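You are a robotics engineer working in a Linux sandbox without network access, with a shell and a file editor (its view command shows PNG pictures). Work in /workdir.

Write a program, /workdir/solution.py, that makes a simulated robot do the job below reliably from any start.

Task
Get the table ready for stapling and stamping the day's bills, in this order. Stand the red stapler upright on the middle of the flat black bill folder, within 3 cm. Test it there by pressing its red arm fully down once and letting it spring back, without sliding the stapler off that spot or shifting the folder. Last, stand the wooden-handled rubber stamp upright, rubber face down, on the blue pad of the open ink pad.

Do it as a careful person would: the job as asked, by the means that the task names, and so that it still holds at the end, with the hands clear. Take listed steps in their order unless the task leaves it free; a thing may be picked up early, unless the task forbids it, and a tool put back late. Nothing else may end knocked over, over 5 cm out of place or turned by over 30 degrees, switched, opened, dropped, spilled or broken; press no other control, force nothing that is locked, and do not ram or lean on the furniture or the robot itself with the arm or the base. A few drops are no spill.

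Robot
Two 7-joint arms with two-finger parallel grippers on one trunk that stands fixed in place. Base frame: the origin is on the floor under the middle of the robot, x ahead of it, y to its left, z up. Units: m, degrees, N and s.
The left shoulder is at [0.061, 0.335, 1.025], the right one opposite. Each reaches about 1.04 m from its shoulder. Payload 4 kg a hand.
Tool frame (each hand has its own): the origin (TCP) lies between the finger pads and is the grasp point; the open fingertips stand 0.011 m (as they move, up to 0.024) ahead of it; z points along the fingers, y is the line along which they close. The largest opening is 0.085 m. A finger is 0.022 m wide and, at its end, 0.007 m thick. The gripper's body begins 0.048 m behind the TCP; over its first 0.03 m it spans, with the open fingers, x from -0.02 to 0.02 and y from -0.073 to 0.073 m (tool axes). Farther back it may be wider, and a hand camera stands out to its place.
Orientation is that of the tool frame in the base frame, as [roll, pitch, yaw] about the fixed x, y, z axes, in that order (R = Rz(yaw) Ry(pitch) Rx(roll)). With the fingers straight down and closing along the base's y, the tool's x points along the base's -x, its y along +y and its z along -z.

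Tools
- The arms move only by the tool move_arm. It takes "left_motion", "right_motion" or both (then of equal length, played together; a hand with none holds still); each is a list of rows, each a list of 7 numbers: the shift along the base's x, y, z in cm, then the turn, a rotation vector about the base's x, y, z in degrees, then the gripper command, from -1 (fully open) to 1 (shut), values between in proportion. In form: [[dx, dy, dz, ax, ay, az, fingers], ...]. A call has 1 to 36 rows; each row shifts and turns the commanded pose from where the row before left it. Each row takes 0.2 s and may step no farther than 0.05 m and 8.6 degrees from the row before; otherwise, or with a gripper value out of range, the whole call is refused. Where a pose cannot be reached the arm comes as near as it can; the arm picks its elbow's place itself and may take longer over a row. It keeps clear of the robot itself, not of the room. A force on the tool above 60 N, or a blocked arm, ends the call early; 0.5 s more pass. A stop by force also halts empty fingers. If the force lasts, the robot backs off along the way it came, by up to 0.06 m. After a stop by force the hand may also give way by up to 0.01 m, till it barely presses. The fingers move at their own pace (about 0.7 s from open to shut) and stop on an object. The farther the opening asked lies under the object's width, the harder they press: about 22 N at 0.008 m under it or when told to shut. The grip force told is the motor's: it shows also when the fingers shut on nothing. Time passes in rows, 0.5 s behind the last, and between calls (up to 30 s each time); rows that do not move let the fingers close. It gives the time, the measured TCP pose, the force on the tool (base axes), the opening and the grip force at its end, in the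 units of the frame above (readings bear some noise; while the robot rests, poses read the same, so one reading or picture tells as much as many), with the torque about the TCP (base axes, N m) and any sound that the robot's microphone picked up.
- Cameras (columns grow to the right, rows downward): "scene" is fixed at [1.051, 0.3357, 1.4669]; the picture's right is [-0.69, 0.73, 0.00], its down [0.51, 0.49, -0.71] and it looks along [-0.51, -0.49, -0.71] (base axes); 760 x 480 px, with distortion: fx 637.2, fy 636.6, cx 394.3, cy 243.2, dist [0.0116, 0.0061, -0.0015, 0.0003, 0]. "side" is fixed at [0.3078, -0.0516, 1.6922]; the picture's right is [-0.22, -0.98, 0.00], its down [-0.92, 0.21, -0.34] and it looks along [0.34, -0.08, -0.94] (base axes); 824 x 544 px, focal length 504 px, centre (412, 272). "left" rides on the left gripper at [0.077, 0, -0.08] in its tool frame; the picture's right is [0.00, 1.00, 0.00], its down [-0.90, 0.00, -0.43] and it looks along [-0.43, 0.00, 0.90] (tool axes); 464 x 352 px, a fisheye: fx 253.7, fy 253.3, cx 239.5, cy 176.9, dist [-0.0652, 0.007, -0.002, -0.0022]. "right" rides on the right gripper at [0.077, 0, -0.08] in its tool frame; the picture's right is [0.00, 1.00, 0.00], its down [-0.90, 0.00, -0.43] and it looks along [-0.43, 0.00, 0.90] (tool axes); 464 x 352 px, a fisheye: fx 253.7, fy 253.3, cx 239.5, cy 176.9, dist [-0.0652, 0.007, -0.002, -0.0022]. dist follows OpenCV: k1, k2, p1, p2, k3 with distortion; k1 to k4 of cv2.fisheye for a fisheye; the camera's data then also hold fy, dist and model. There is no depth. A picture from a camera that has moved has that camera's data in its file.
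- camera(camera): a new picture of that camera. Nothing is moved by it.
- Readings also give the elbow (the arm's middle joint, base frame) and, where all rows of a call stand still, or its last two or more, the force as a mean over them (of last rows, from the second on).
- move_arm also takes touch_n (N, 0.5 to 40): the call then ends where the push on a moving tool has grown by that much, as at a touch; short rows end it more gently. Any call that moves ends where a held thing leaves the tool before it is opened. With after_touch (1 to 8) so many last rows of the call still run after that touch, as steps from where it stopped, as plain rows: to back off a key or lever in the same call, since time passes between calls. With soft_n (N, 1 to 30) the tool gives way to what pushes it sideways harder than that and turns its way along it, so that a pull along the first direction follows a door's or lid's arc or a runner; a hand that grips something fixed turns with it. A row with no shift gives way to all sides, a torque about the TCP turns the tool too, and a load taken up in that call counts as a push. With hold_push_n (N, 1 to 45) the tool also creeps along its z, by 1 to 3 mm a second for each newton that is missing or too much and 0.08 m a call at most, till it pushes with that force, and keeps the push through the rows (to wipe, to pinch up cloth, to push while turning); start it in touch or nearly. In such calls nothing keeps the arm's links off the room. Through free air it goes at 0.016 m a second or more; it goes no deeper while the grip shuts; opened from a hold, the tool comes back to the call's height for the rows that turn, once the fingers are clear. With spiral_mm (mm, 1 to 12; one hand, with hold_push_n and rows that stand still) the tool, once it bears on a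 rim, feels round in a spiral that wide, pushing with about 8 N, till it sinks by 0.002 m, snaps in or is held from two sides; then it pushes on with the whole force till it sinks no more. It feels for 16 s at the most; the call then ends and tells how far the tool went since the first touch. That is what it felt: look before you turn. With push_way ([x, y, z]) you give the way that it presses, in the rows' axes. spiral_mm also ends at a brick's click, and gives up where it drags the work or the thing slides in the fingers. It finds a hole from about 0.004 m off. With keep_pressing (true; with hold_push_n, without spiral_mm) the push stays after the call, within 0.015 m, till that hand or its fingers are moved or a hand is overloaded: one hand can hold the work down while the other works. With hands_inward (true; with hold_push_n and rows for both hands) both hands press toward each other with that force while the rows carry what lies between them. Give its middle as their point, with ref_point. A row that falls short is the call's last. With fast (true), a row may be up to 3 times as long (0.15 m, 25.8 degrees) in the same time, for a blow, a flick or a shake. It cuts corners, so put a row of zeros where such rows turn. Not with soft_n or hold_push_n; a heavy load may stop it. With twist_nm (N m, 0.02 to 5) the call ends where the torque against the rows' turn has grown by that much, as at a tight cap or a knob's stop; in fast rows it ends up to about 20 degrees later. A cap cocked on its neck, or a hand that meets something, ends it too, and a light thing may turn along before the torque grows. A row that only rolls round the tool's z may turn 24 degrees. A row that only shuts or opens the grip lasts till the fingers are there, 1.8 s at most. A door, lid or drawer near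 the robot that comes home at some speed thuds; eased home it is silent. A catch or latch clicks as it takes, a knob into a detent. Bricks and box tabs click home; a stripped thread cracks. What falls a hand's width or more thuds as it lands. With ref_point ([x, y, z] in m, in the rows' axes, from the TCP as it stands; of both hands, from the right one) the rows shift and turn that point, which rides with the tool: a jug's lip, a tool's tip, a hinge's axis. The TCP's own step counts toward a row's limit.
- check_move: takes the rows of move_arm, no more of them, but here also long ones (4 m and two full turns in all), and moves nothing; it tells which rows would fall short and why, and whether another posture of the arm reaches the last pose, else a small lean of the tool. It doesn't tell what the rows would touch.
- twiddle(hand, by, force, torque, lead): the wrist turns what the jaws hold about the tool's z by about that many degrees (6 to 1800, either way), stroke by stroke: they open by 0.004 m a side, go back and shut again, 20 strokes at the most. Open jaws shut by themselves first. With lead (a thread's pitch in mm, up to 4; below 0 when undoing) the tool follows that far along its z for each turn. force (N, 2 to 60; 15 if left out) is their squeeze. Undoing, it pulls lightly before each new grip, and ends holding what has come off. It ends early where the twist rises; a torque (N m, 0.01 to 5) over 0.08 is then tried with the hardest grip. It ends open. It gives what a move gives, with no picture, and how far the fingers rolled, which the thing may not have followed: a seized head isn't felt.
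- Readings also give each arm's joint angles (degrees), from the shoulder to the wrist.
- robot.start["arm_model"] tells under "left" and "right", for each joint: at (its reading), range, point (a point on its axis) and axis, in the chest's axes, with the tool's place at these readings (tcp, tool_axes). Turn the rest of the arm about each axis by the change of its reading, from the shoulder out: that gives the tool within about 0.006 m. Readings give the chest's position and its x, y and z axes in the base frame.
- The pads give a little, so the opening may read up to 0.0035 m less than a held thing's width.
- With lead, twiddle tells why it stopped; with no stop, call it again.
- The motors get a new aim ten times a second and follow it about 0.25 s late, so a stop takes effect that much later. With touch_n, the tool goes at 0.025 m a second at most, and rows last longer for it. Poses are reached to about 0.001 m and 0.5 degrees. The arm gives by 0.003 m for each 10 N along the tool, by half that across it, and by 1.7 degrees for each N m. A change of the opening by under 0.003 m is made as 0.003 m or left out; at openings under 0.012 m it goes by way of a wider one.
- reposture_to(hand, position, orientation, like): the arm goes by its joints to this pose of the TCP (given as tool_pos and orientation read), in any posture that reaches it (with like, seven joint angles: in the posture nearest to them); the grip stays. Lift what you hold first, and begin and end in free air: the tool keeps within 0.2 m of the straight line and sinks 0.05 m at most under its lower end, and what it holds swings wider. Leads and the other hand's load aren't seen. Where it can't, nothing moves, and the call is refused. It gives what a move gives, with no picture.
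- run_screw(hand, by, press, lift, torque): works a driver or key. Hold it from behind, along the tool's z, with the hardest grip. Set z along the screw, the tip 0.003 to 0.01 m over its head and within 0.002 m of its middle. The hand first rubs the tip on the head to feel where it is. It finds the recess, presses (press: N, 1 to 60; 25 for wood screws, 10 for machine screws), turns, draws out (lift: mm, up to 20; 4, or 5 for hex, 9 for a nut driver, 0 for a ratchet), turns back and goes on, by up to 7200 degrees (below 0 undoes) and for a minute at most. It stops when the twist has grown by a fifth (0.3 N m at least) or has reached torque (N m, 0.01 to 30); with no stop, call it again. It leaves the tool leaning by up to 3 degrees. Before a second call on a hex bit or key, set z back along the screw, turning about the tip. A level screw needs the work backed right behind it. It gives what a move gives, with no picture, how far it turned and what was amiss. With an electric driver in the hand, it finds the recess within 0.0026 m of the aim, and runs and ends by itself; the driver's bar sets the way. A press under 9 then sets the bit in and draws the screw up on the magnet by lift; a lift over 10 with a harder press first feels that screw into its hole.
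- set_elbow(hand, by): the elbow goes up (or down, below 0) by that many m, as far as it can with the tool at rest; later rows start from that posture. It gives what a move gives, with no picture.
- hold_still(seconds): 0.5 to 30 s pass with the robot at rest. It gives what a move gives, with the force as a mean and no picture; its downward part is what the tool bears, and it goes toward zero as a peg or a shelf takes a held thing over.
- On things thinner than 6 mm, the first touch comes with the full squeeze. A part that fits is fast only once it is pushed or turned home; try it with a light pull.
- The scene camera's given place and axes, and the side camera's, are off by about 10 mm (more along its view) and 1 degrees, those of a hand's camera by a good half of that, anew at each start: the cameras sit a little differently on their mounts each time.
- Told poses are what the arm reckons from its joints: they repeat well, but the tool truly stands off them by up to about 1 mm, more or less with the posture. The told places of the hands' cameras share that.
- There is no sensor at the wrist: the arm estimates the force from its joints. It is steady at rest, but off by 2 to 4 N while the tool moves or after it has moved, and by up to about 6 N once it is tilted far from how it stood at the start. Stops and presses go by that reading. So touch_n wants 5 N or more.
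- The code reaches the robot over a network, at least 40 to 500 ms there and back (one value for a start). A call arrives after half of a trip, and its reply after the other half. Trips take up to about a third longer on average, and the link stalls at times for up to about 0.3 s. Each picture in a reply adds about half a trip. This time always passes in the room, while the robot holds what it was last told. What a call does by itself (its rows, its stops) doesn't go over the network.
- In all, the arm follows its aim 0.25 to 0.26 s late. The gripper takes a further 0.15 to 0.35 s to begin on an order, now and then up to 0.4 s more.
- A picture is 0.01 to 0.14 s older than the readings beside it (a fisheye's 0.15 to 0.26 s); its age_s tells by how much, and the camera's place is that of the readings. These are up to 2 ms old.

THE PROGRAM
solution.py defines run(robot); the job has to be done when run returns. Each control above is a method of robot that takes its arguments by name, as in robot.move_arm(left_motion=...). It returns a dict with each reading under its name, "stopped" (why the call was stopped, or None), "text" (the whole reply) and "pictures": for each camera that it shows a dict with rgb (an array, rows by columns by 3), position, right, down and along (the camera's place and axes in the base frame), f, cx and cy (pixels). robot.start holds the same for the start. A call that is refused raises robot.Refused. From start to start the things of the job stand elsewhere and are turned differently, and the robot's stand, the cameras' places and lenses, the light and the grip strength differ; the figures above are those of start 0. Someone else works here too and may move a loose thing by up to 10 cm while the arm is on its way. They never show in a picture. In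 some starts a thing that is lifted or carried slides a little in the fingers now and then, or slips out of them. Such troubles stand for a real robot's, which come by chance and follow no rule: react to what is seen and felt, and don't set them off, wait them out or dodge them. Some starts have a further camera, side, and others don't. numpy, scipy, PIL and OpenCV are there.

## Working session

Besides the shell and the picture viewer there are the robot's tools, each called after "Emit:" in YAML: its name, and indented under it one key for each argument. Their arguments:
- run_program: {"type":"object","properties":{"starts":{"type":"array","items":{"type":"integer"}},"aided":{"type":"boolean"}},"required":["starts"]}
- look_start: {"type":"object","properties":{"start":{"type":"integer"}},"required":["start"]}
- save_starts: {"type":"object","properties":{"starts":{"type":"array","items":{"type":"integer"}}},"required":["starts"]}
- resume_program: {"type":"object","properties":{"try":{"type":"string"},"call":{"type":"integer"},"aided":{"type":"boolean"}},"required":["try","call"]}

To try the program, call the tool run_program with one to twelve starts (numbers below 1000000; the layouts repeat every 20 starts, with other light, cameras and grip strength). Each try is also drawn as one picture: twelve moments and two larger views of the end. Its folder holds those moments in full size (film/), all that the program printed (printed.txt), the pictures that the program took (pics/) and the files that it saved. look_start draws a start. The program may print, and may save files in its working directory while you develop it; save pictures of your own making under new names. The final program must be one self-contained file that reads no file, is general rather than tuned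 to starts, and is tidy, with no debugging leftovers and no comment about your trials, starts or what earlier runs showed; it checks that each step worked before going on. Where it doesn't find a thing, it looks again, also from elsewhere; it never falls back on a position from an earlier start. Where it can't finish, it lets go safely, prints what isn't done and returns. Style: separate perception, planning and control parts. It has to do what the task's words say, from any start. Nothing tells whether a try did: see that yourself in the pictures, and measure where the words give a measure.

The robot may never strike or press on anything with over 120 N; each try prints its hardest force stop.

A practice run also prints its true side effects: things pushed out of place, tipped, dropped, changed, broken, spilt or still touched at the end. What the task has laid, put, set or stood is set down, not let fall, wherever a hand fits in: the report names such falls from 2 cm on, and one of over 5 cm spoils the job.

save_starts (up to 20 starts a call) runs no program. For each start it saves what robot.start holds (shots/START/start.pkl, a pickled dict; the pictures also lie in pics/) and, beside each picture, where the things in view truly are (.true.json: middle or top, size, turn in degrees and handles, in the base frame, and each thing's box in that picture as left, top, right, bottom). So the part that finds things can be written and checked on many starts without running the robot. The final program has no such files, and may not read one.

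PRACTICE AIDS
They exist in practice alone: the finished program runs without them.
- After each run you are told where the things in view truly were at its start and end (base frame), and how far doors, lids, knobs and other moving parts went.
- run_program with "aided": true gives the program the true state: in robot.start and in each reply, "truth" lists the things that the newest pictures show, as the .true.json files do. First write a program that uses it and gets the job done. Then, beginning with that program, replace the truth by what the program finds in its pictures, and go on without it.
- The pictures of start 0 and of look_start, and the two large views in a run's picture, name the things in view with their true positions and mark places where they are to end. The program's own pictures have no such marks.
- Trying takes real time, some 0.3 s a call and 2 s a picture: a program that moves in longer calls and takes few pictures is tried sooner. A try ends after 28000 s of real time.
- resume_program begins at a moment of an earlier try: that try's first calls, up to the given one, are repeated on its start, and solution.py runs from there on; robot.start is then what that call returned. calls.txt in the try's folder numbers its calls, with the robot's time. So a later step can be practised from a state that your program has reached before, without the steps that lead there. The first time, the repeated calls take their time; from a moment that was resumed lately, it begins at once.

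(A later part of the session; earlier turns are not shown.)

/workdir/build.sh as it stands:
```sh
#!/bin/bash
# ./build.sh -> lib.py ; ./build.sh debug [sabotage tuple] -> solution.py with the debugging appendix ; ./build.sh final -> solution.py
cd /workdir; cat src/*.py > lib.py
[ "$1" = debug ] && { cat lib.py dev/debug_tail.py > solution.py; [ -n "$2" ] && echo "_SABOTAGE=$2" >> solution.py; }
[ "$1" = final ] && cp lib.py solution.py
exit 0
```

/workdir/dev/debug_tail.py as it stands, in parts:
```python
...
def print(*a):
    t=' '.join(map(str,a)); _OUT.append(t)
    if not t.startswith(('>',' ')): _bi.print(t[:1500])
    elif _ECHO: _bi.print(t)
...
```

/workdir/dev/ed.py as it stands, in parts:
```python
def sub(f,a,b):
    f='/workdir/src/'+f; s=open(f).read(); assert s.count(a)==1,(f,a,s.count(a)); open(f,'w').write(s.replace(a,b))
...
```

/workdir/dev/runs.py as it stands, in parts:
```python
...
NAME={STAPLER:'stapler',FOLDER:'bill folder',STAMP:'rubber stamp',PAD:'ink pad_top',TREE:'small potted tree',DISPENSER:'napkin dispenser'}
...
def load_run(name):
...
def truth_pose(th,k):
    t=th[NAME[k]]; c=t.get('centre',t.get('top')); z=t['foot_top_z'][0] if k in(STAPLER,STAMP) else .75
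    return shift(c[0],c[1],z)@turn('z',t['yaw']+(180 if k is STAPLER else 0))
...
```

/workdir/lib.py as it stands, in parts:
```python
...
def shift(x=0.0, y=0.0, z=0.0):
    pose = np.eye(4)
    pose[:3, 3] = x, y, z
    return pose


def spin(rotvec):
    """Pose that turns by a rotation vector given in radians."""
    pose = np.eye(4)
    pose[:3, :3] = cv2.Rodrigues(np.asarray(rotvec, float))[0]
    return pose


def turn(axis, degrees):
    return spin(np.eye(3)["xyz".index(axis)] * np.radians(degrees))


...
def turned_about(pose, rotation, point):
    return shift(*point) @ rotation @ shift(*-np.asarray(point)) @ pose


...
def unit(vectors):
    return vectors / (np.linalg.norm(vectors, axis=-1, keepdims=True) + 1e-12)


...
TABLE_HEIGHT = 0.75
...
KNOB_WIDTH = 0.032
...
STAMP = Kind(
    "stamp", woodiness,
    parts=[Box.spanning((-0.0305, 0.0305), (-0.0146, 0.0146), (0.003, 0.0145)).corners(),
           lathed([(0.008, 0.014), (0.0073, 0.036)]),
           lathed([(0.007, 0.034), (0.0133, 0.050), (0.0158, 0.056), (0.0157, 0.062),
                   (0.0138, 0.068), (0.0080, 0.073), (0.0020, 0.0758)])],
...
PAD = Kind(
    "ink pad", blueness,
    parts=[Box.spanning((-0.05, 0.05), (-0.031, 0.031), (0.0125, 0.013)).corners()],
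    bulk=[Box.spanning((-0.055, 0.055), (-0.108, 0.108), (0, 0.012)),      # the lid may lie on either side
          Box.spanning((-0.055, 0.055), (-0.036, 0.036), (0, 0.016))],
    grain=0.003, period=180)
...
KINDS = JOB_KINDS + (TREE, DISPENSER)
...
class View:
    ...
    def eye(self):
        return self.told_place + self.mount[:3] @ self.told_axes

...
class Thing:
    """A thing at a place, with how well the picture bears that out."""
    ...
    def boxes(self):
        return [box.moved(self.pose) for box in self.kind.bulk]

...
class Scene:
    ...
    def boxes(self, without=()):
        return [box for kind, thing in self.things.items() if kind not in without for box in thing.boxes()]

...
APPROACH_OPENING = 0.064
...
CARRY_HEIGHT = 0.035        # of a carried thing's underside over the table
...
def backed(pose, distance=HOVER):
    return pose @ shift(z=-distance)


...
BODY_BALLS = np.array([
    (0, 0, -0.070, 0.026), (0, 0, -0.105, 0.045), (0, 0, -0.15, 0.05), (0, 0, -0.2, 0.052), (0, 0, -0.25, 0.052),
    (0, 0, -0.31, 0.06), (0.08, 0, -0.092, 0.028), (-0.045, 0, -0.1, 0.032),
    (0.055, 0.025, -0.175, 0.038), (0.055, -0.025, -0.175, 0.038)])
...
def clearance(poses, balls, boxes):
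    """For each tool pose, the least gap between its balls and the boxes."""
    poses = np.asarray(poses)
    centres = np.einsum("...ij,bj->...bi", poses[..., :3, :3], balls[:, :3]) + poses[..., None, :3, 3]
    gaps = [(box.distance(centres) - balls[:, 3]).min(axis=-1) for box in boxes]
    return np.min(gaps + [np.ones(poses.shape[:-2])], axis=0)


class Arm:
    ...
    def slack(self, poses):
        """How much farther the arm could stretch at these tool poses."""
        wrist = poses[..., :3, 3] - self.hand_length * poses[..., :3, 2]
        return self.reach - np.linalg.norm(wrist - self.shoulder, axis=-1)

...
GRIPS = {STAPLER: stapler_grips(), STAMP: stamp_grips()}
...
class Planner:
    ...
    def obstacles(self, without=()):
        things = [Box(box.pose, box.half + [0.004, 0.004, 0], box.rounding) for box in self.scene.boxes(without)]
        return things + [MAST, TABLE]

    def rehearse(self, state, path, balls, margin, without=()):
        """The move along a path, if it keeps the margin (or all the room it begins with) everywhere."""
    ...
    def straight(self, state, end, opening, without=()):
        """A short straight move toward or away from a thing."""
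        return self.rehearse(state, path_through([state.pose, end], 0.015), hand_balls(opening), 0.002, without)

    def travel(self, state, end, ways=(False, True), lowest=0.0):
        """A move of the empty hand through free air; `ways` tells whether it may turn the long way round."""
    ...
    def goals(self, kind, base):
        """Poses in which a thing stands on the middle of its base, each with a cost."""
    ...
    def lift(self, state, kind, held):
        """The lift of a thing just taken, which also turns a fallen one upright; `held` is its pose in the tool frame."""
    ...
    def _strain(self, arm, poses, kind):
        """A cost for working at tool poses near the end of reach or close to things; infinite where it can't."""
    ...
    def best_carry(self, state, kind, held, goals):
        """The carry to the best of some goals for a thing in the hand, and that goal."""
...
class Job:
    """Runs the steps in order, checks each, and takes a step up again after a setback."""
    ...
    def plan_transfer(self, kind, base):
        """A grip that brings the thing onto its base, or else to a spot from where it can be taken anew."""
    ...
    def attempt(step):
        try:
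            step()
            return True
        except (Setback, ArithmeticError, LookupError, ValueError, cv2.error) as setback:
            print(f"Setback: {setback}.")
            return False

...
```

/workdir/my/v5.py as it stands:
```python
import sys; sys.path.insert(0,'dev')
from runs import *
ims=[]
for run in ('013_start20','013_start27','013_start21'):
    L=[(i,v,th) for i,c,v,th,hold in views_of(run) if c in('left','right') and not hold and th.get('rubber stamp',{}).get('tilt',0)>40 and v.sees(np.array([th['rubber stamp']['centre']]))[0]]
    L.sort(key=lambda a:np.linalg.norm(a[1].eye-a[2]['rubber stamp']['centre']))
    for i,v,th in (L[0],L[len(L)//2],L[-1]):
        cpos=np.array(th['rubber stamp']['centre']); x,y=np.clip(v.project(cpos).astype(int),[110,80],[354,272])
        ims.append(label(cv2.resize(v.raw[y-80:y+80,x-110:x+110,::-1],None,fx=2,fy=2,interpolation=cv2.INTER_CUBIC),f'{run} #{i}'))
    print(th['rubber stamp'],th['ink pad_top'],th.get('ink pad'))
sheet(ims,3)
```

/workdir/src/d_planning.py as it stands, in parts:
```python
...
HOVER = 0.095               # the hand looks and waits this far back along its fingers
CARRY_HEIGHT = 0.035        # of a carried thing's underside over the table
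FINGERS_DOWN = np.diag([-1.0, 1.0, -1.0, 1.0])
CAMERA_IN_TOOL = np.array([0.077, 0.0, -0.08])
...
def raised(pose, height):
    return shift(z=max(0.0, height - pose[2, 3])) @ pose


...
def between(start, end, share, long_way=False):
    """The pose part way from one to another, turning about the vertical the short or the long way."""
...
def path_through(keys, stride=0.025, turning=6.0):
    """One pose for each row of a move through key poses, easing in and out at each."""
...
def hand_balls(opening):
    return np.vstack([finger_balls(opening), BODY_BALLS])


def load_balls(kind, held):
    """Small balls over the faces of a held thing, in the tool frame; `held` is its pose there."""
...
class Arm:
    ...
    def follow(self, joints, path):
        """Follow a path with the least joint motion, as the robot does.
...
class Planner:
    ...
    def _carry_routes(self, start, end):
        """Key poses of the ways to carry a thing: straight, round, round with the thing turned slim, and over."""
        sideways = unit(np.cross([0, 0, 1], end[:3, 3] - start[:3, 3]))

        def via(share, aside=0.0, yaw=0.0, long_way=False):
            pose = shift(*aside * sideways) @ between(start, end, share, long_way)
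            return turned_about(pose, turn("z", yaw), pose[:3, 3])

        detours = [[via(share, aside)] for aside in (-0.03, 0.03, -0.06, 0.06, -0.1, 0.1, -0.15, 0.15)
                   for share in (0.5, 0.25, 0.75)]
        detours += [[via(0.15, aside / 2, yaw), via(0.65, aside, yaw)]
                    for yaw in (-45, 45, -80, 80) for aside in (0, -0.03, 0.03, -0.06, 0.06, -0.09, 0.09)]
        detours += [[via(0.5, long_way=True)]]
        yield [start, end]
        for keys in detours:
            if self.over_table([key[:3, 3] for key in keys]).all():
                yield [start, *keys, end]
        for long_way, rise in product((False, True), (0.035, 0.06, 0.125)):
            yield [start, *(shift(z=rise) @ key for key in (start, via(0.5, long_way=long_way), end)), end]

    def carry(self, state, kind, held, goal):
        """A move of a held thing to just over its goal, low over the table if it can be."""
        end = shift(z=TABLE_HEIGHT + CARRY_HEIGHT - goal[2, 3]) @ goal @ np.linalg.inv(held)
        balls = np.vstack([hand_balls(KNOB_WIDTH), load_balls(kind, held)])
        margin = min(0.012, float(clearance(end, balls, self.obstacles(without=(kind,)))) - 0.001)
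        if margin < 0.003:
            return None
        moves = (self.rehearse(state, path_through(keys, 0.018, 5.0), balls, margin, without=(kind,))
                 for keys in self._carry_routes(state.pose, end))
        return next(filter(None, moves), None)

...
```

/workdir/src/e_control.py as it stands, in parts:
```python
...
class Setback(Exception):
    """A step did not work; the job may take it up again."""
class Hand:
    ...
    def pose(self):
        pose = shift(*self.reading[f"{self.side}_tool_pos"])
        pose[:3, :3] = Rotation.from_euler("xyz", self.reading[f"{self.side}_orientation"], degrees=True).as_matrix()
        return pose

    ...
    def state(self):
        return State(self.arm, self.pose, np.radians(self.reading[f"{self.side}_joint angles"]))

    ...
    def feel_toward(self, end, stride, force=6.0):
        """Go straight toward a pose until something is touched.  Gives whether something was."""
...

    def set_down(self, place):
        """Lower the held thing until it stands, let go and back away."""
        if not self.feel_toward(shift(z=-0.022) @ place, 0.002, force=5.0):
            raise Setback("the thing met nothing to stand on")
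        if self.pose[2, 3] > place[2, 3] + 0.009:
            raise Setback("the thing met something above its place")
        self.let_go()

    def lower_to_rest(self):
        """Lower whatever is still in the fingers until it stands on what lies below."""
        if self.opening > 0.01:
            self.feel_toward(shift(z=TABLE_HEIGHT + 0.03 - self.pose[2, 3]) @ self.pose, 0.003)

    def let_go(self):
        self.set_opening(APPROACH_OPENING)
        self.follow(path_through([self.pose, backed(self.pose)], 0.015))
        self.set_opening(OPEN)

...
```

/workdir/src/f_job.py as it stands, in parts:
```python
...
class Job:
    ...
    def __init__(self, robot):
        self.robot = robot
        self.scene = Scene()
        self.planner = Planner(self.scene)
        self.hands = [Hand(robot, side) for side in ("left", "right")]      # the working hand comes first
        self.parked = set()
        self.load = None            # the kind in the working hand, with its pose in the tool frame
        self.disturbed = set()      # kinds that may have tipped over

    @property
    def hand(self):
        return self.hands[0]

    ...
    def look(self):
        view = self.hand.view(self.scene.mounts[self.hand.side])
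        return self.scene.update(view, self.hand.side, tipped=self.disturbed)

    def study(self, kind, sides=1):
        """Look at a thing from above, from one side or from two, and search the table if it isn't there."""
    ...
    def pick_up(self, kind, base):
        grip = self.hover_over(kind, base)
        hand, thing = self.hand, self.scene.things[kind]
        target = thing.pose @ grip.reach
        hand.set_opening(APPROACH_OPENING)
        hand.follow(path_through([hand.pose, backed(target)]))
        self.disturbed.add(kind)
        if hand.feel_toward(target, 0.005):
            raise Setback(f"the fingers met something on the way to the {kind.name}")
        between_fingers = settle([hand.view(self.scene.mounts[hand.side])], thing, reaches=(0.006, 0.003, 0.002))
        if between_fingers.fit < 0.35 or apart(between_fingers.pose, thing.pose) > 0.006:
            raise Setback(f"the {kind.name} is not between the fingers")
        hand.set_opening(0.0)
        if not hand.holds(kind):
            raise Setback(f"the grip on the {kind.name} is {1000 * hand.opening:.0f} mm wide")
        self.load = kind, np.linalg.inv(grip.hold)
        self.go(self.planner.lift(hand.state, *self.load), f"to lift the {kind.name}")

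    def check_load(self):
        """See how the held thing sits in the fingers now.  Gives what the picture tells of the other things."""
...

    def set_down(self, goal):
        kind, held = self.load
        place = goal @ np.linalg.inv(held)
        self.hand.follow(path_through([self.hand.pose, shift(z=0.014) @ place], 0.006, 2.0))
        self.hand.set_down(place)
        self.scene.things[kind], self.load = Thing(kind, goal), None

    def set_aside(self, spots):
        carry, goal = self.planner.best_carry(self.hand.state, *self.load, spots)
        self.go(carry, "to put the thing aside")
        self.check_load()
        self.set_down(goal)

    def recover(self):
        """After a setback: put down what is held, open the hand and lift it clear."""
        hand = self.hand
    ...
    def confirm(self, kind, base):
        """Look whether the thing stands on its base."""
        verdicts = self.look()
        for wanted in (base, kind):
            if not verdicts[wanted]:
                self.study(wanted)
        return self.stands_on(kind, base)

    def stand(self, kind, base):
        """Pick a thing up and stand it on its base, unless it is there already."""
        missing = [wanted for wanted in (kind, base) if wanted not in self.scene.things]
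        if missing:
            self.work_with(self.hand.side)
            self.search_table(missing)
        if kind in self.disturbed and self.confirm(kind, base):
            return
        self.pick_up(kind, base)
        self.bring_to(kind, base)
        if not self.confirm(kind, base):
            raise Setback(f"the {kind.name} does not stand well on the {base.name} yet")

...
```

```bash
cd /workdir && export OMP_NUM_THREADS=1 OPENBLAS_NUM_THREADS=1 && cat > my/e1.py <<'EOF'
import sys; sys.path.insert(0,'dev')
from ed import *
sub('d_planning.py','CARRY_HEIGHT = 0.035        # of a carried thing\'s underside over the table\n',
 'CARRY_HEIGHT = 0.06         # of a carried thing\'s underside over the table\nSAG = 0.03                  # how far a carried thing may slide down in the fingers\n')
sub('d_planning.py','(0.035, 0.06, 0.125)','(0.03, 0.07, 0.125)')
sub('d_planning.py','''        balls = np.vstack([hand_balls(KNOB_WIDTH), load_balls(kind, held)])
        margin''','''        sagged = np.linalg.inv(state.pose) @ shift(z=-SAG) @ state.pose @ held
        balls = np.vstack([hand_balls(KNOB_WIDTH), load_balls(kind, held), load_balls(kind, sagged)])
        margin''')
between('e_control.py','    def set_down(self, place):','    def lower_to_rest','''    def lower_onto(self, place):
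        """Lower the held thing until it stands, which should be at about the tool pose `place`."""
        if not any(self.feel_toward(shift(z=height) @ place, stride, force=5.0)
                   for height, stride in ((0.012, 0.005), (-0.022, 0.002))):
            raise Setback("the thing met nothing to stand on")

''')
between('f_job.py','    def set_down(self, goal):','    def set_aside','''    def set_down(self, goal):
        """Stand the held thing at a goal.  It touches early if it has slid down in the fingers meanwhile."""
        (kind, held), hand = self.load, self.hand
        place = goal @ np.linalg.inv(held)
        hand.follow(path_through([hand.pose, raised(place, hand.pose[2, 3])], 0.006, 2.0))
        hand.lower_onto(place)
        if hand.pose[2, 3] > place[2, 3] + 0.009:
            self.check_load()
            if self.scene.things[kind].pose[2, 3] > goal[2, 3] + 0.009:
                raise Setback(f"the {kind.name} met something above its place")
        self.scene.things[kind], self.load = Thing(kind, goal), None
        self.set_by_hand.add(kind)
        hand.let_go()

''')
sub('f_job.py','''        self.disturbed = set()      # kinds that may have tipped over
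''','''        self.disturbed = set()      # kinds that may have tipped over
        self.set_by_hand = set()    # kinds that were set down, not dropped, when last let go
''')
sub('f_job.py','''        self.load = kind, np.linalg.inv(grip.hold)
''','''        self.load = kind, np.linalg.inv(grip.hold)
        self.set_by_hand.discard(kind)
''')
sub('f_job.py','''        if kind in self.disturbed and self.confirm(kind, base):
            return
''','''        if kind in self.set_by_hand and self.confirm(kind, base):
            return
        if kind in self.disturbed:
            self.look()
            self.study(kind, sides=2)
''')
sub('f_job.py','"""Pick a thing up and stand it on its base, unless it is there already."""','"""Pick a thing up and stand it on its base, unless it has been set there already."""')
EOF
python3 my/e1.py && ./build.sh && sed -i "s/,'013_start21')/)/" my/v5.py && python3 my/v5.py && python3 dev/test_plan.py 0 20
```

```text
{'name': 'rubber stamp', 'centre': [0.779, -0.117, 0.767], 'size': [0.062, 0.032, 0.078], 'yaw': -94.0, 'tilt': 94, 'foot_top_z': [0.749, 0.786], 'handles': [[0.757, -0.116, 0.766]]} {'name': 'ink pad', 'top': [0.901, -0.137, 0.764], 'size': [0.096, 0.058], 'yaw': 92.0} {'name': 'ink pad', 'centre': [0.865, -0.138, 0.758], 'size': [0.11, 0.144, 0.016], 'yaw': 92.0, 'tilt': 0, 'foot_top_z': [0.75, 0.766]}
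{'name': 'rubber stamp', 'centre': [0.592, -0.169, 0.777], 'size': [0.062, 0.032, 0.078], 'yaw': -169.0, 'tilt': 82, 'foot_top_z': [0.753, 0.801], 'handles': [[0.596, -0.191, 0.78]]} {'name': 'ink pad', 'top': [0.624, -0.201, 0.764], 'size': [0.096, 0.058], 'yaw': 2.0} {'name': 'ink pad', 'centre': [0.623, -0.165, 0.758], 'size': [0.11, 0.144, 0.016], 'yaw': 2.0, 'tilt': 0, 'foot_top_z': [0.75, 0.766]}
0:
    transfer(0.6) left park(0.1) viewpoint(0.1)[9] viewpoint(0.1)[8] viewpoint(0.1)[24] transfer(0.6)[8] az-90 lean40 hd-90 c0.48 slack0.048 best_carry(0.0)[16] zmax0.000 az-86 lean40 hd-86 slack0.240 press(0.0)[7] az0 lean0 hd-86
    transfer(0.3) right park(0.0) viewpoint(0.1)[18] viewpoint(0.1)[4] viewpoint(0.2)[18] transfer(0.3)[18] az-51 lean40 hd-51 c0.60 slack0.063 best_carry(0.0)[18] zmax0.000 az33 lean40 hd33 slack0.050 park(0.1)
1:
    transfer(1.1) left park(0.1) viewpoint(0.1)[12] viewpoint(0.1)[8] viewpoint(0.1)[16] transfer(0.8)[7] az-45 lean10 hd-45 c0.12 slack0.106 best_carry(0.4)[30] zmax0.000 az-41 lean10 hd-41 slack0.075 press(0.0)[3] az0 lean0 hd-41
    transfer(0.2) left park(0.0) viewpoint(0.0)[11] viewpoint(0.0)[7] viewpoint(0.1)[20] transfer(0.2)[16] az-77 lean40 hd-77 c0.60 slack0.112 best_carry(0.0)[13] zmax0.000 az-21 lean40 hd-21 slack0.053 park(0.0)
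2:
    transfer(0.6) left park(0.0) viewpoint(0.1)[8] viewpoint(0.1)[8] viewpoint(0.1)[16] transfer(0.6)[3] az0 lean0 hd-90 c0.00 slack0.091 best_carry(0.0)[15] zmax0.000 az0 lean0 hd-86 slack0.211 press(0.0)[3] az0 lean0 hd-86
    transfer(0.3) left park(0.0) viewpoint(0.1)[10] viewpoint(0.0)[4] viewpoint(0.1)[24] transfer(0.7)[22] az-78 lean30 hd-78 c0.45 slack0.049 best_carry(0.0)[14] zmax0.000 az-15 lean30 hd-15 slack0.057 park(0.0)
3:
    transfer(0.6) left park(0.0) viewpoint(0.1)[9] viewpoint(0.1)[7] viewpoint(0.1)[16] transfer(0.6)[3] az0 lean0 hd-90 c0.00 slack0.138 best_carry(0.0)[13] zmax0.000 az0 lean0 hd-104 slack0.178 press(0.0)[3] az0 lean0 hd-104
    transfer(0.3) left park(0.0) viewpoint(0.1)[9] viewpoint(0.0)[4] viewpoint(0.1)[20] transfer(0.5)[6] az-33 lean30 hd147 c0.45 slack0.083 best_carry(0.0)[9] zmax0.000 az-14 lean30 hd166 slack0.090 park(0.4)
4:
    transfer(0.6) left park(0.1) viewpoint(0.1)[10] viewpoint(0.1)[8] viewpoint(0.1)[16] transfer(0.6)[3] az0 lean0 hd-90 c0.00 slack0.135 best_carry(0.0)[15] zmax0.000 az0 lean0 hd-86 slack0.242 press(0.0)[3] az0 lean0 hd-86
    transfer(0.3) left park(0.0) viewpoint(0.1)[10] viewpoint(0.1)[5] viewpoint(0.1)[16] transfer(0.4)[44] az-50 lean20 hd130 c0.30 slack0.113 best_carry(0.0)[8] zmax0.000 az-61 lean20 hd119 slack0.070 park(0.0)
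5:
    transfer(0.6) left park(0.0) viewpoint(0.1)[10] viewpoint(0.1)[8] viewpoint(0.1)[16] transfer(0.6)[3] az0 lean0 hd-90 c0.00 slack0.114 best_carry(0.1)[16] zmax0.000 az0 lean0 hd-86 slack0.229 press(0.0)[3] az0 lean0 hd-86
    transfer(0.3) left park(0.0) viewpoint(0.1)[12] viewpoint(0.1)[7] viewpoint(0.1)[16] transfer(6.9)[38] az-113 lean20 hd67 c0.30 slack0.075 best_carry(1.1)[20] zmax0.000 az-22 lean20 hd158 slack0.071 park(0.0)
6:
    transfer(2.3) left park(0.1) viewpoint(0.1)[14] viewpoint(0.2)[10] viewpoint(0.1)[16] transfer(1.3)[10] az-45 lean20 hd-45 c0.24 slack0.166 best_carry(0.8)[30] zmax0.070 az-40 lean20 hd-40 slack0.074 press(0.0)[3] az-40 lean10 hd-40
    transfer(0.3) left park(0.0) viewpoint(0.1)[12] viewpoint(0.1)[7] viewpoint(0.1)[16] transfer(0.3)[8] az35 lean40 hd35 c0.60 slack0.105 best_carry(0.0)[14] zmax0.000 az-15 lean40 hd-15 slack0.084 park(0.0)
7:
    transfer(0.9) left park(0.1) viewpoint(0.1)[8] viewpoint(0.1)[8] viewpoint(0.1)[16] transfer(0.9)[3] az0 lean0 hd-90 c0.00 slack0.163 best_carry(0.4)[30] zmax0.000 az0 lean0 hd-86 slack0.268 press(0.0)[3] az0 lean0 hd-86
    transfer(0.3) right park(0.0) viewpoint(0.1)[19] viewpoint(0.1)[8] viewpoint(0.1)[16] transfer(0.3)[40] az137 lean10 hd-43 c0.15 slack0.206 best_carry(0.0)[16] zmax0.000 az-148 lean10 hd32 slack0.093 park(1.1)
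8:
    transfer(0.6) left park(0.0) viewpoint(0.1)[7] viewpoint(0.1)[8] viewpoint(0.1)[16] transfer(0.6)[3] az0 lean0 hd-90 c0.00 slack0.093 best_carry(0.0)[15] zmax0.000 az0 lean0 hd-86 slack0.212 press(0.0)[3] az0 lean0 hd-86
    transfer(0.3) left park(0.0) viewpoint(0.0)[10] viewpoint(0.1)[8] viewpoint(0.1)[20] transfer(0.5)[22] az-66 lean50 hd-66 c0.75 slack0.088 best_carry(0.0)[14] zmax0.000 az-83 lean50 hd-83 slack0.058 park(0.0)
9:
    transfer(0.6) left park(0.0) viewpoint(0.1)[12] viewpoint(0.1)[10] viewpoint(0.2)[16] transfer(0.6)[4] az-90 lean10 hd-90 c0.12 slack0.132 best_carry(0.1)[20] zmax0.000 az-97 lean10 hd-97 slack0.163 press(0.0)[3] az0 lean0 hd-97
    transfer(0.3) left park(0.0) viewpoint(0.1)[12] viewpoint(0.1)[6] viewpoint(0.1)[20] transfer(0.3)[10] az-34 lean40 hd146 c0.60 slack0.212 best_carry(0.0)[13] zmax0.000 az-32 lean40 hd148 slack0.071 park(0.5)
10:
    transfer(0.6) left park(0.1) viewpoint(0.1)[9] viewpoint(0.1)[8] viewpoint(0.1)[16] transfer(0.6)[3] az0 lean0 hd-90 c0.00 slack0.118 best_carry(0.0)[15] zmax0.000 az0 lean0 hd-86 slack0.231 press(0.0)[3] az0 lean0 hd-86
    transfer(0.3) left park(0.0) viewpoint(0.1)[11] viewpoint(0.1)[4] viewpoint(0.1)[18] transfer(0.3)[10] az-36 lean30 hd144 c0.45 slack0.093 best_carry(0.0)[9] zmax0.000 az-0 lean30 hd180 slack0.060 park(0.3)
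11:
    transfer(1.2) left park(0.1) viewpoint(0.1)[8] viewpoint(0.1)[8] viewpoint(0.1)[16] transfer(1.2)[4] az-90 lean10 hd-90 c0.12 slack0.089 best_carry(0.7)[44] zmax0.000 az-86 lean10 hd-86 slack0.228 press(0.0)[3] az0 lean0 hd-86
    transfer(0.3) left park(0.0) viewpoint(0.1)[10] viewpoint(0.1)[5] viewpoint(0.1)[16] transfer(0.3)[9] az-101 lean40 hd-101 c0.60 slack0.152 best_carry(0.0)[14] zmax0.000 az-53 lean40 hd-53 slack0.066 park(0.0)
12:
    transfer(0.6) left park(0.0) viewpoint(0.1)[9] viewpoint(0.1)[8] viewpoint(0.1)[16] transfer(0.6)[3] az0 lean0 hd-90 c0.00 slack0.107 best_carry(0.0)[15] zmax0.000 az0 lean0 hd-86 slack0.223 press(0.0)[3] az0 lean0 hd-86
    transfer(0.4) right park(0.0) viewpoint(0.1)[19] viewpoint(0.1)[7] viewpoint(0.3)[16] transfer(0.3)[11] az12 lean10 hd12 c0.15 slack0.082 best_carry(0.0)[14] zmax0.000 az-49 lean10 hd-49 slack0.072 park(2.7) NOPARK
13:
    transfer(0.6) left park(0.2) viewpoint(0.1)[8] viewpoint(0.1)[8] viewpoint(0.2)[16] transfer(0.6)[3] az0 lean0 hd-90 c0.00 slack0.125 best_carry(0.0)[15] zmax0.000 az0 lean0 hd-86 slack0.246 press(0.0)[3] az0 lean0 hd-86
    transfer(0.3) left park(0.0) viewpoint(0.1)[11] viewpoint(0.1)[4] viewpoint(0.1)[16] transfer(0.3)[11] az-42 lean30 hd-42 c0.45 slack0.197 best_carry(0.0)[8] zmax0.000 az-75 lean30 hd-75 slack0.053 park(0.0)
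14:
    transfer(0.8) left park(0.2) viewpoint(0.1)[10] viewpoint(0.1)[6] viewpoint(0.1)[20] transfer(0.6)[6] az-80 lean40 hd-80 c1.28 slack0.030 best_carry(0.0)[15] zmax0.000 az-86 lean40 hd-86 slack0.217 press(0.0)[7] az0 lean0 hd-86
    transfer(0.3) left park(0.0) viewpoint(0.0)[9] viewpoint(0.0)[5] viewpoint(0.3)[26] transfer(0.3)[10] az-16 lean50 hd164 c0.75 slack0.112 best_carry(0.0)[9] zmax0.000 az-29 lean50 hd151 slack0.033 park(0.0)
15:
    transfer(20.9) left park(0.1) viewpoint(4.6)[44] viewpoint(0.1)[8] viewpoint(0.1)[16] transfer(0.6)[14] az0 lean0 hd-90 c0.00 slack0.133 best_carry(0.0)[15] zmax0.000 az0 lean0 hd-86 slack0.257 press(0.0)[3] az0 lean0 hd-86
    transfer(0.3) left park(0.0) viewpoint(0.1)[11] viewpoint(0.0)[7] viewpoint(0.1)[24] transfer(10.9) SWITCH[21] az45 lean40 hd45 c0.60 slack0.087 best_carry(0.0)[20] zmax0.000 az-45 lean40 hd-45 slack0.084 park(0.1)
16:
    transfer(0.6) left park(0.1) viewpoint(0.1)[9] viewpoint(0.1)[7] viewpoint(0.2)[16] transfer(0.6)[5] az-90 lean20 hd-90 c0.24 slack0.074 best_carry(0.0)[15] zmax0.000 az-86 lean20 hd-86 slack0.242 press(0.0)[4] az0 lean0 hd-86
    transfer(0.3) left park(0.0) viewpoint(0.1)[10] viewpoint(0.1)[5] viewpoint(0.1)[24] transfer(0.5)[6] az-21 lean40 hd159 c0.60 slack0.096 best_carry(0.0)[6] zmax0.000 az-15 lean40 hd165 slack0.050 park(0.5)
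17:
    transfer(0.6) left park(0.1) viewpoint(0.1)[9] viewpoint(0.1)[8] viewpoint(0.1)[16] transfer(0.6)[4] az-90 lean10 hd-90 c0.12 slack0.182 best_carry(0.0)[15] zmax0.000 az-86 lean10 hd-86 slack0.300 press(0.0)[3] az0 lean0 hd-86
    transfer(0.3) left park(0.0) viewpoint(0.1)[11] viewpoint(0.1)[5] viewpoint(0.1)[16] transfer(0.3)[4] az4 lean20 hd-176 c0.30 slack0.129 best_carry(0.0)[10] zmax0.000 az-27 lean20 hd153 slack0.063 park(0.3)
18:
    transfer(0.7) left park(0.0) viewpoint(0.1)[7] viewpoint(0.1)[8] viewpoint(0.2)[16] transfer(0.6)[4] az-90 lean10 hd-90 c0.12 slack0.105 best_carry(0.1)[16] zmax0.000 az-86 lean10 hd-86 slack0.245 press(0.0)[3] az0 lean0 hd-86
    transfer(0.3) left park(0.0) viewpoint(0.1)[10] viewpoint(0.1)[5] viewpoint(0.1)[19] transfer(3.7)[21] az-30 lean50 hd-30 c0.75 slack0.261 best_carry(0.0)[10] zmax0.000 az-73 lean50 hd-73 slack0.057 park(0.0)
19:
    transfer(0.6) left park(0.0) viewpoint(0.1)[10] viewpoint(0.1)[8] viewpoint(0.1)[16] transfer(0.6)[3] az0 lean0 hd-90 c0.00 slack0.126 best_carry(0.0)[15] zmax0.000 az0 lean0 hd-86 slack0.211 press(0.0)[3] az0 lean0 hd-86
    transfer(0.3) left park(0.0) viewpoint(0.1)[11] viewpoint(0.1)[5] viewpoint(0.1)[16] transfer(2.4)[12] az-98 lean30 hd82 c0.45 slack0.086 best_carry(2.1)[13] zmax0.000 az-38 lean30 hd142 slack0.071 park(0.0)
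```

View /workdir/my/m.png

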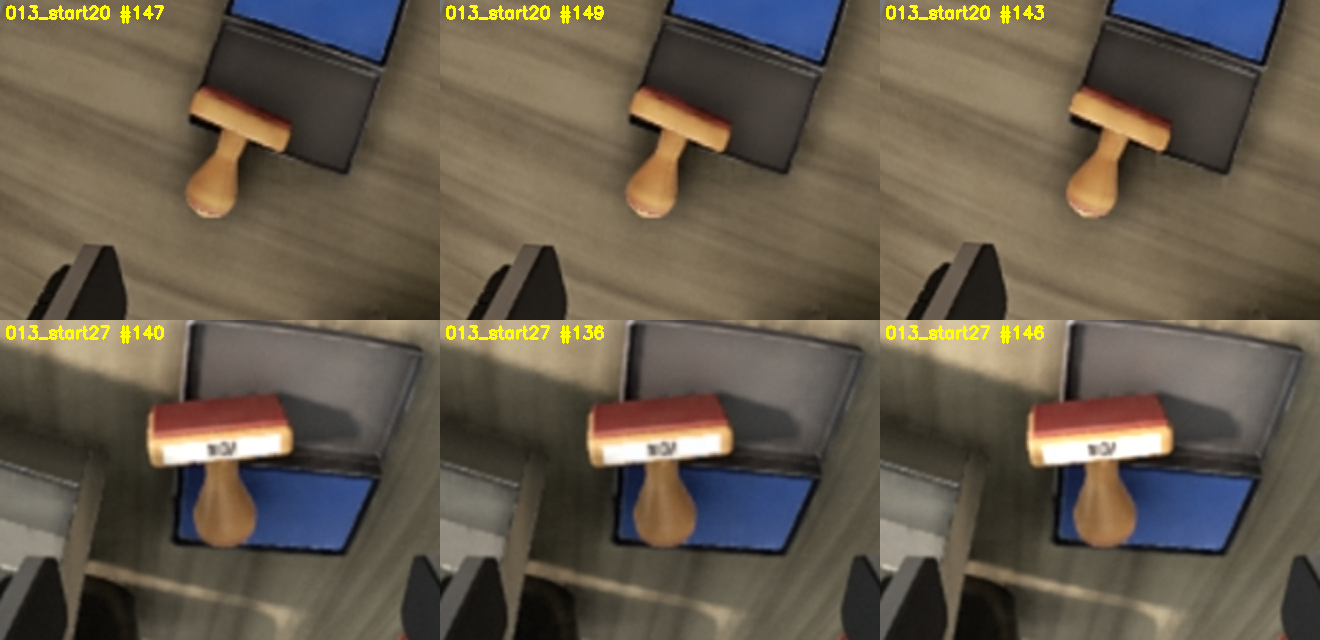

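```bash
cd /workdir && export OMP_NUM_THREADS=1 OPENBLAS_NUM_THREADS=1 && grep -n "stamp@\|Setback\|plan " runs/013_start20/debug.txt | tail -22 | cut -c1-170; echo; grep -n "stamp@\|Setback\|plan " runs/013_start27/debug.txt | tail -22 | cut -c1-170
cat > my/t11.py <<'EOF'
import sys; sys.path.insert(0,'dev')
from runs import *
import time
def setup(run,n):
    L=load_run(run)
    class Fake: start=L[0][2]
    j=Job(Fake); th={}
    for m,kw,r in L[:n]:
        for x in r.get('truth') or []: th[x['name']+('_top' if 'top' in x else '')]=x
    last=[r for m,kw,r in L[:n] if 'left_tool_pos' in r][-1]
    for h in j.hands: h.reading=last
    for k in KINDS:
        if NAME[k] in th: j.scene.things[k]=Thing(k,truth_pose(th,k),fit=1); k.crisp and j.scene._placings.append(j.scene.things[k])
    return j,th
def lying_pose(t):
    c=np.array(t['centre']); z=unit(np.array(t['handles'][0])-c); x=unit(np.cross([0,0,1],z)); T=np.eye(4); T[:3,:3]=np.c_[x,np.cross(z,x),z]; T[:3,3]=c-.039*z; return T
if __name__=='__main__':
  for run,n in(('013_start20',147),('013_start27',140)):
    j,th=setup(run,n); P=j.planner; T=lying_pose(th['rubber stamp']); j.scene.things[STAMP]=thing=Thing(STAMP,T); print(run,np.round(T,3))
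    kind=STAMP; grips=GRIPS[kind]; picks=T@np.array([g.reach for g in grips])
    a=(clearance(picks, BODY_BALLS, thing.boxes()) > -0.001); b=picks[:,2,2]<-.55; c=clearance(picks, hand_balls(KNOB_WIDTH), P.obstacles(without=(kind,)))
    print(a.sum(),(a&b).sum(),(a&b&(c>.001)).sum(),np.round(np.sort(c[a&b])[-10:],4))
    for st in [h.state for h in j.hands]:
      for n in np.where(a&b&(c>.001))[0]:
        g=grips[n]; held=np.linalg.inv(g.hold); goals=P.goals(STAMP,PAD); places=np.array([x for x,_ in goals])@g.hold
        if not np.isfinite(P._strain(st.arm,picks[n],kind)): continue
        ap=P.travel(st,backed(picks[n])); d=ap and P.straight(ap.end,picks[n],APPROACH_OPENING,(kind,)); l=d and P.lift(d.end,kind,held)
        print(st.arm.side,n,round(g.cost,2),np.round(picks[n][:3,2],2),round(float(P._strain(st.arm,picks[n],kind)),2),np.round(P._strain(st.arm,places,kind).min(),2),bool(ap),bool(d),bool(l),l and P.best_carry(l.end,kind,held,goals)[0] is not None)
    t=time.time(); print(j.attempt(lambda:j.plan_transfer(STAMP,PAD)),time.time()-t)
EOF
python3 my/t11.py
```

```text
348:    plan transfer 3.9s NONE
349:Setback: no hand can reach the stamp.
357:      stamp@(0.818,-0.121,0.766) h87 tilt90 fit0.57 sh1.00 m0.72 ERR(-0,-2,-1)/1 ttilt94
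362:    plan transfer 0.9s NONE
364:    plan transfer 4.0s NONE
365:Setback: no hand can reach the stamp.
373:      stamp@(0.818,-0.120,0.766) h87 tilt90 fit0.61 sh1.00 m0.72 ERR(1,-1,-1)/1 ttilt94
378:    plan transfer 1.0s NONE
380:    plan transfer 3.7s NONE
381:Setback: no hand can reach the stamp.
389:      stamp@(0.818,-0.121,0.766) h87 tilt90 fit0.60 sh1.00 m0.72 ERR(0,-2,-1)/1 ttilt94
394:    plan transfer 0.9s NONE
396:    plan transfer 3.9s NONE
397:Setback: no hand can reach the stamp.
405:      stamp@(0.818,-0.121,0.766) h87 tilt90 fit0.58 sh1.00 m0.72 ERR(-0,-2,-1)/1 ttilt94
410:    plan transfer 0.8s NONE
412:    plan transfer 3.8s NONE
413:Setback: no hand can reach the stamp.
421:      stamp@(0.818,-0.121,0.766) h87 tilt90 fit0.60 sh1.00 m0.72 ERR(-0,-2,-1)/1 ttilt94
426:    plan transfer 1.3s NONE
428:    plan transfer 4.3s NONE
429:Setback: no hand can reach the stamp.

329:    plan transfer 3.0s NONE
330:Setback: no hand can reach the stamp.
338:      stamp@(0.585,-0.148,0.766) h13 tilt90 fit0.48 sh1.00 m0.43 ERR(2,-17,-11)/2 ttilt82
343:    plan transfer 0.2s NONE
345:    plan transfer 3.0s NONE
346:Setback: no hand can reach the stamp.
354:      stamp@(0.585,-0.148,0.766) h14 tilt90 fit0.46 sh1.00 m0.43 ERR(2,-17,-11)/3 ttilt82
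359:    plan transfer 0.2s NONE
361:    plan transfer 3.0s NONE
362:Setback: no hand can reach the stamp.
370:      stamp@(0.586,-0.148,0.766) h12 tilt90 fit0.49 sh1.00 m0.43 ERR(3,-17,-11)/1 ttilt82
375:    plan transfer 0.4s NONE
377:    plan transfer 3.7s NONE
378:Setback: no hand can reach the stamp.
386:      stamp@(0.586,-0.148,0.766) h12 tilt90 fit0.49 sh1.00 m0.43 ERR(3,-17,-11)/1 ttilt82
391:    plan transfer 0.3s NONE
393:    plan transfer 3.2s NONE
394:Setback: no hand can reach the stamp.
402:      stamp@(0.584,-0.148,0.766) h15 tilt90 fit0.44 sh1.00 m0.43 ERR(2,-17,-11)/4 ttilt82
407:    plan transfer 0.3s NONE
409:    plan transfer 3.4s NONE
410:Setback: no hand can reach the stamp.
013_start20 [[-0.045 -0.045 -0.998  0.818]
 [-0.999  0.002  0.045 -0.119]
 [ 0.     0.999 -0.045  0.769]
 [ 0.     0.     0.     1.   ]]
504 74 9 [0.0005 0.003  0.0034 0.0034 0.004  0.004  0.0047 0.0047 0.0056 0.0056]
left 389 1.5 [ 0.79 -0.04 -0.61] 0.56 inf True True False None
left 391 1.65 [ 0.68 -0.03 -0.74] 0.46 inf True True False None
left 392 1.65 [ 0.68 -0.03 -0.74] 0.46 inf True True False None
left 393 1.8 [ 0.54 -0.02 -0.84] 0.3 0.76 True True False None
left 394 1.8 [ 0.54 -0.02 -0.84] 0.3 0.76 True True False None
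right 389 1.5 [ 0.79 -0.04 -0.61] 0.56 0.0 True True False None
right 391 1.65 [ 0.68 -0.03 -0.74] 0.46 0.0 True True False None
right 392 1.65 [ 0.68 -0.03 -0.74] 0.46 0.0 True True False None
right 393 1.8 [ 0.54 -0.02 -0.84] 0.17 0.0 True True False None
right 394 1.8 [ 0.54 -0.02 -0.84] 0.17 0.0 True True False None
right 395 1.95 [ 0.38 -0.02 -0.92] 0.0 0.0 True True False None
right 396 1.95 [ 0.38 -0.02 -0.92] 0.0 0.0 True True False None
right 397 2.1 [ 0.22 -0.01 -0.98] 0.0 0.59 True True False None
right 398 2.1 [ 0.22 -0.01 -0.98] 0.0 0.59 True True False None
Setback: no hand can reach the stamp.
False 4.893876075744629
013_start27 [[ 0.984 -0.024  0.177  0.585]
 [ 0.179  0.131 -0.975 -0.131]
 [-0.     0.991  0.133  0.772]
 [ 0.     0.     0.     1.   ]]
504 104 0 [-0.0051 -0.0039 -0.0038 -0.0038 -0.0032 -0.0025 -0.0016 -0.0016 -0.0007
 -0.0007]
Setback: no hand can reach the stamp.
False 3.29748272895813
```

```bash
cd /workdir && export OMP_NUM_THREADS=1 OPENBLAS_NUM_THREADS=1 && cat > my/t12.py <<'EOF'
import sys; sys.path[:0]=['dev','my']
from t11 import *
j,th=setup('013_start20',147); P=j.planner; T=lying_pose(th['rubber stamp']); j.scene.things[STAMP]=thing=Thing(STAMP,T)
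kind=STAMP; grips=GRIPS[kind]; picks=T@np.array([g.reach for g in grips]); st=j.hands[1].state
print(np.degrees(st.arm.limits).round().tolist())
for n in (393,395,396):
    g=grips[n]; held=np.linalg.inv(g.hold)
    ap=P.travel(st,backed(picks[n])); d=P.straight(ap.end,picks[n],APPROACH_OPENING,(kind,)); state=d.end
    start, up, balls = state.pose, (state.pose @ held)[:3, 2], hand_balls(KNOB_WIDTH)
    top = shift(z=max(TABLE_HEIGHT + CARRY_HEIGHT + np.linalg.inv(held)[2, 3] - start[2, 3], 0.015)) @ start
    rise = P.rehearse(state, path_through([start, shift(z=0.045) @ start], 0.01), balls, 0.002, (kind,)); print(n,np.degrees(rise.end.joints).round())
    righting = spin(unit(np.cross(up, [0, 0, 1])) * np.arccos(up[2]))
    for yaw in range(-175,176,35):
        end=turned_about(top, turn("z", yaw) @ righting, top[:3, 3]); path = path_through([rise.end.pose, end], 0.01, 5.0)
        gaps=clearance(path,np.vstack([balls, load_balls(kind, held)]),P.obstacles((kind,)))
        k=max([i for i in range(1,len(path)+1) if st.arm.follow(rise.end.joints,path[:i]) is not None]+[0])
        print('  ',yaw,np.round(end[:3,2],2),P._strain(st.arm,end,kind).round(2),'gap',gaps.min().round(3),'slack',st.arm.slack(np.array(path)).min().round(3),k,len(path),k and np.degrees(st.arm.follow(rise.end.joints,path[:k])[0]).round())
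EOF
python3 my/t12.py
```

```text
[[-170.0, 170.0], [-121.0, 121.0], [-170.0, 170.0], [7.0, 140.0], [-170.0, 170.0], [-112.0, 112.0], [-170.0, 170.0]]
393 [ 33.  52.  19.  79.  -1.  20. -27.]
   -175 [ 0.87  0.04 -0.5 ] 0.0 gap -0.004 slack -0.003 13 37 [ 19.  76.  23.   9. -22.  95. -79.]
   -140 [ 0.69  0.53 -0.5 ] inf gap -0.019 slack -0.01 11 32 [ 20.  75.  21.  13. -19.  93. -65.]
   -105 [ 0.26  0.83 -0.5 ] inf gap -0.068 slack -0.028 10 28 [ 18.  76.  18.   8. -17.  96. -55.]
   -70 [-0.26  0.83 -0.5 ] inf gap 0.005 slack -0.071 8 24 [ 20.  71.  15.  21. -13.  87. -40.]
   -35 [-0.69  0.53 -0.5 ] inf gap 0.019 slack -0.172 7 21 [ 20.  70.  12.  22. -10.  85. -29.]
   0 [-0.87  0.04 -0.5 ] inf gap 0.019 slack -0.247 7 20 [ 18.  73.   8.  15.  -8.  91. -19.]
   35 [-0.73 -0.46 -0.5 ] inf gap 0.019 slack -0.253 7 21 [18. 70.  5. 24. -4. 84. -8.]
   70 [-0.33 -0.8  -0.5 ] inf gap 0.019 slack -0.187 8 24 [17. 70.  1. 23. -1. 84.  3.]
   105 [ 0.19 -0.85 -0.5 ] inf gap 0.019 slack -0.107 10 28 [17. 77. -2.  8.  2. 95. 17.]
   140 [ 0.64 -0.59 -0.5 ] 0.0 gap 0.019 slack -0.061 11 32 [16. 73. -6. 16.  5. 89. 27.]
   175 [ 0.86 -0.11 -0.5 ] 0.0 gap 0.019 slack -0.033 13 37 [16. 76. -9. 11.  8. 93. 40.]
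395 [ 27.  55.  12.  66.  -2.  39. -23.]
   -175 [ 0.94  0.04 -0.34] 0.29 gap -0.016 slack -0.014 9 37 [ 19.  76.  16.  10. -15.  94. -60.]
   -140 [ 0.75  0.57 -0.34] inf gap -0.045 slack -0.025 7 32 [ 20.  72.  15.  21. -12.  86. -47.]
   -105 [ 0.28  0.9  -0.34] inf gap -0.114 slack -0.047 7 28 [ 18.  77.  13.   8. -12.  95. -44.]
   -70 [-0.28  0.9  -0.34] inf gap -0.0 slack -0.094 6 24 [ 18.  76.  11.  10. -10.  94. -35.]
   -35 [-0.74  0.57 -0.34] inf gap 0.019 slack -0.192 5 21 [ 19.  73.   9.  18.  -8.  88. -26.]
   0 [-0.94  0.04 -0.34] inf gap 0.019 slack -0.273 4 20 [ 20.  67.   8.  33.  -6.  76. -18.]
   35 [-0.79 -0.5  -0.34] inf gap 0.019 slack -0.278 5 21 [ 18.  72.   6.  19.  -5.  87. -11.]
   70 [-0.36 -0.87 -0.34] inf gap 0.019 slack -0.21 6 24 [17. 76.  4. 11. -4. 93. -3.]
   105 [ 0.2  -0.92 -0.34] inf gap 0.019 slack -0.136 7 28 [17. 77.  2.  9. -2. 94.  6.]
   140 [ 0.69 -0.64 -0.34] 0.0 gap 0.019 slack -0.089 8 32 [17. 77.  0.  8. -0. 95. 14.]
   175 [ 0.93 -0.12 -0.34] 0.0 gap 0.019 slack -0.059 9 37 [17. 75. -2. 12.  1. 92. 22.]
396 [ 11.  57. -23.  65.  40.  45. 132.]
   -175 [ 0.94  0.04 -0.34] 0.29 gap 0.009 slack -0.014 9 37 [ 16.  77. -23.   9.  23.  94. 117.]
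   -140 [ 0.75  0.57 -0.34] inf gap -0.026 slack -0.025 7 32 [ 15.  73. -24.  20.  25.  87. 125.]
   -105 [ 0.28  0.9  -0.34] inf gap -0.114 slack -0.047 7 28 [ 16.  78. -25.   7.  25.  95. 133.]
   -70 [-0.28  0.9  -0.34] inf gap -0.0 slack -0.094 6 24 [ 16.  77. -27.   9.  27.  94. 141.]
   -35 [-0.74  0.57 -0.34] inf gap 0.019 slack -0.192 5 21 [ 14.  74. -28.  17.  28.  89. 147.]
   0 [-0.94  0.04 -0.34] inf gap 0.019 slack -0.273 4 20 [ 11.  69. -30.  32.  31.  78. 150.]
   35 [-0.79 -0.5  -0.34] inf gap 0.019 slack -0.278 5 21 [ 13.  74. -32.  18.  31.  88. 163.]
   70 [-0.36 -0.87 -0.34] inf gap 0.019 slack -0.21 5 24 [ 11.  70. -33.  29.  32.  80. 165.]
   105 [ 0.2  -0.92 -0.34] inf gap 0.019 slack -0.136 5 28 [  8.  68. -34.  37.  34.  74. 166.]
   140 [ 0.69 -0.64 -0.34] 0.0 gap 0.019 slack -0.089 5 32 [  7.  66. -35.  42.  35.  69. 167.]
   175 [ 0.93 -0.12 -0.34] 0.0 gap 0.019 slack -0.059 5 37 [  6.  65. -36.  46.  35.  65. 167.]
```

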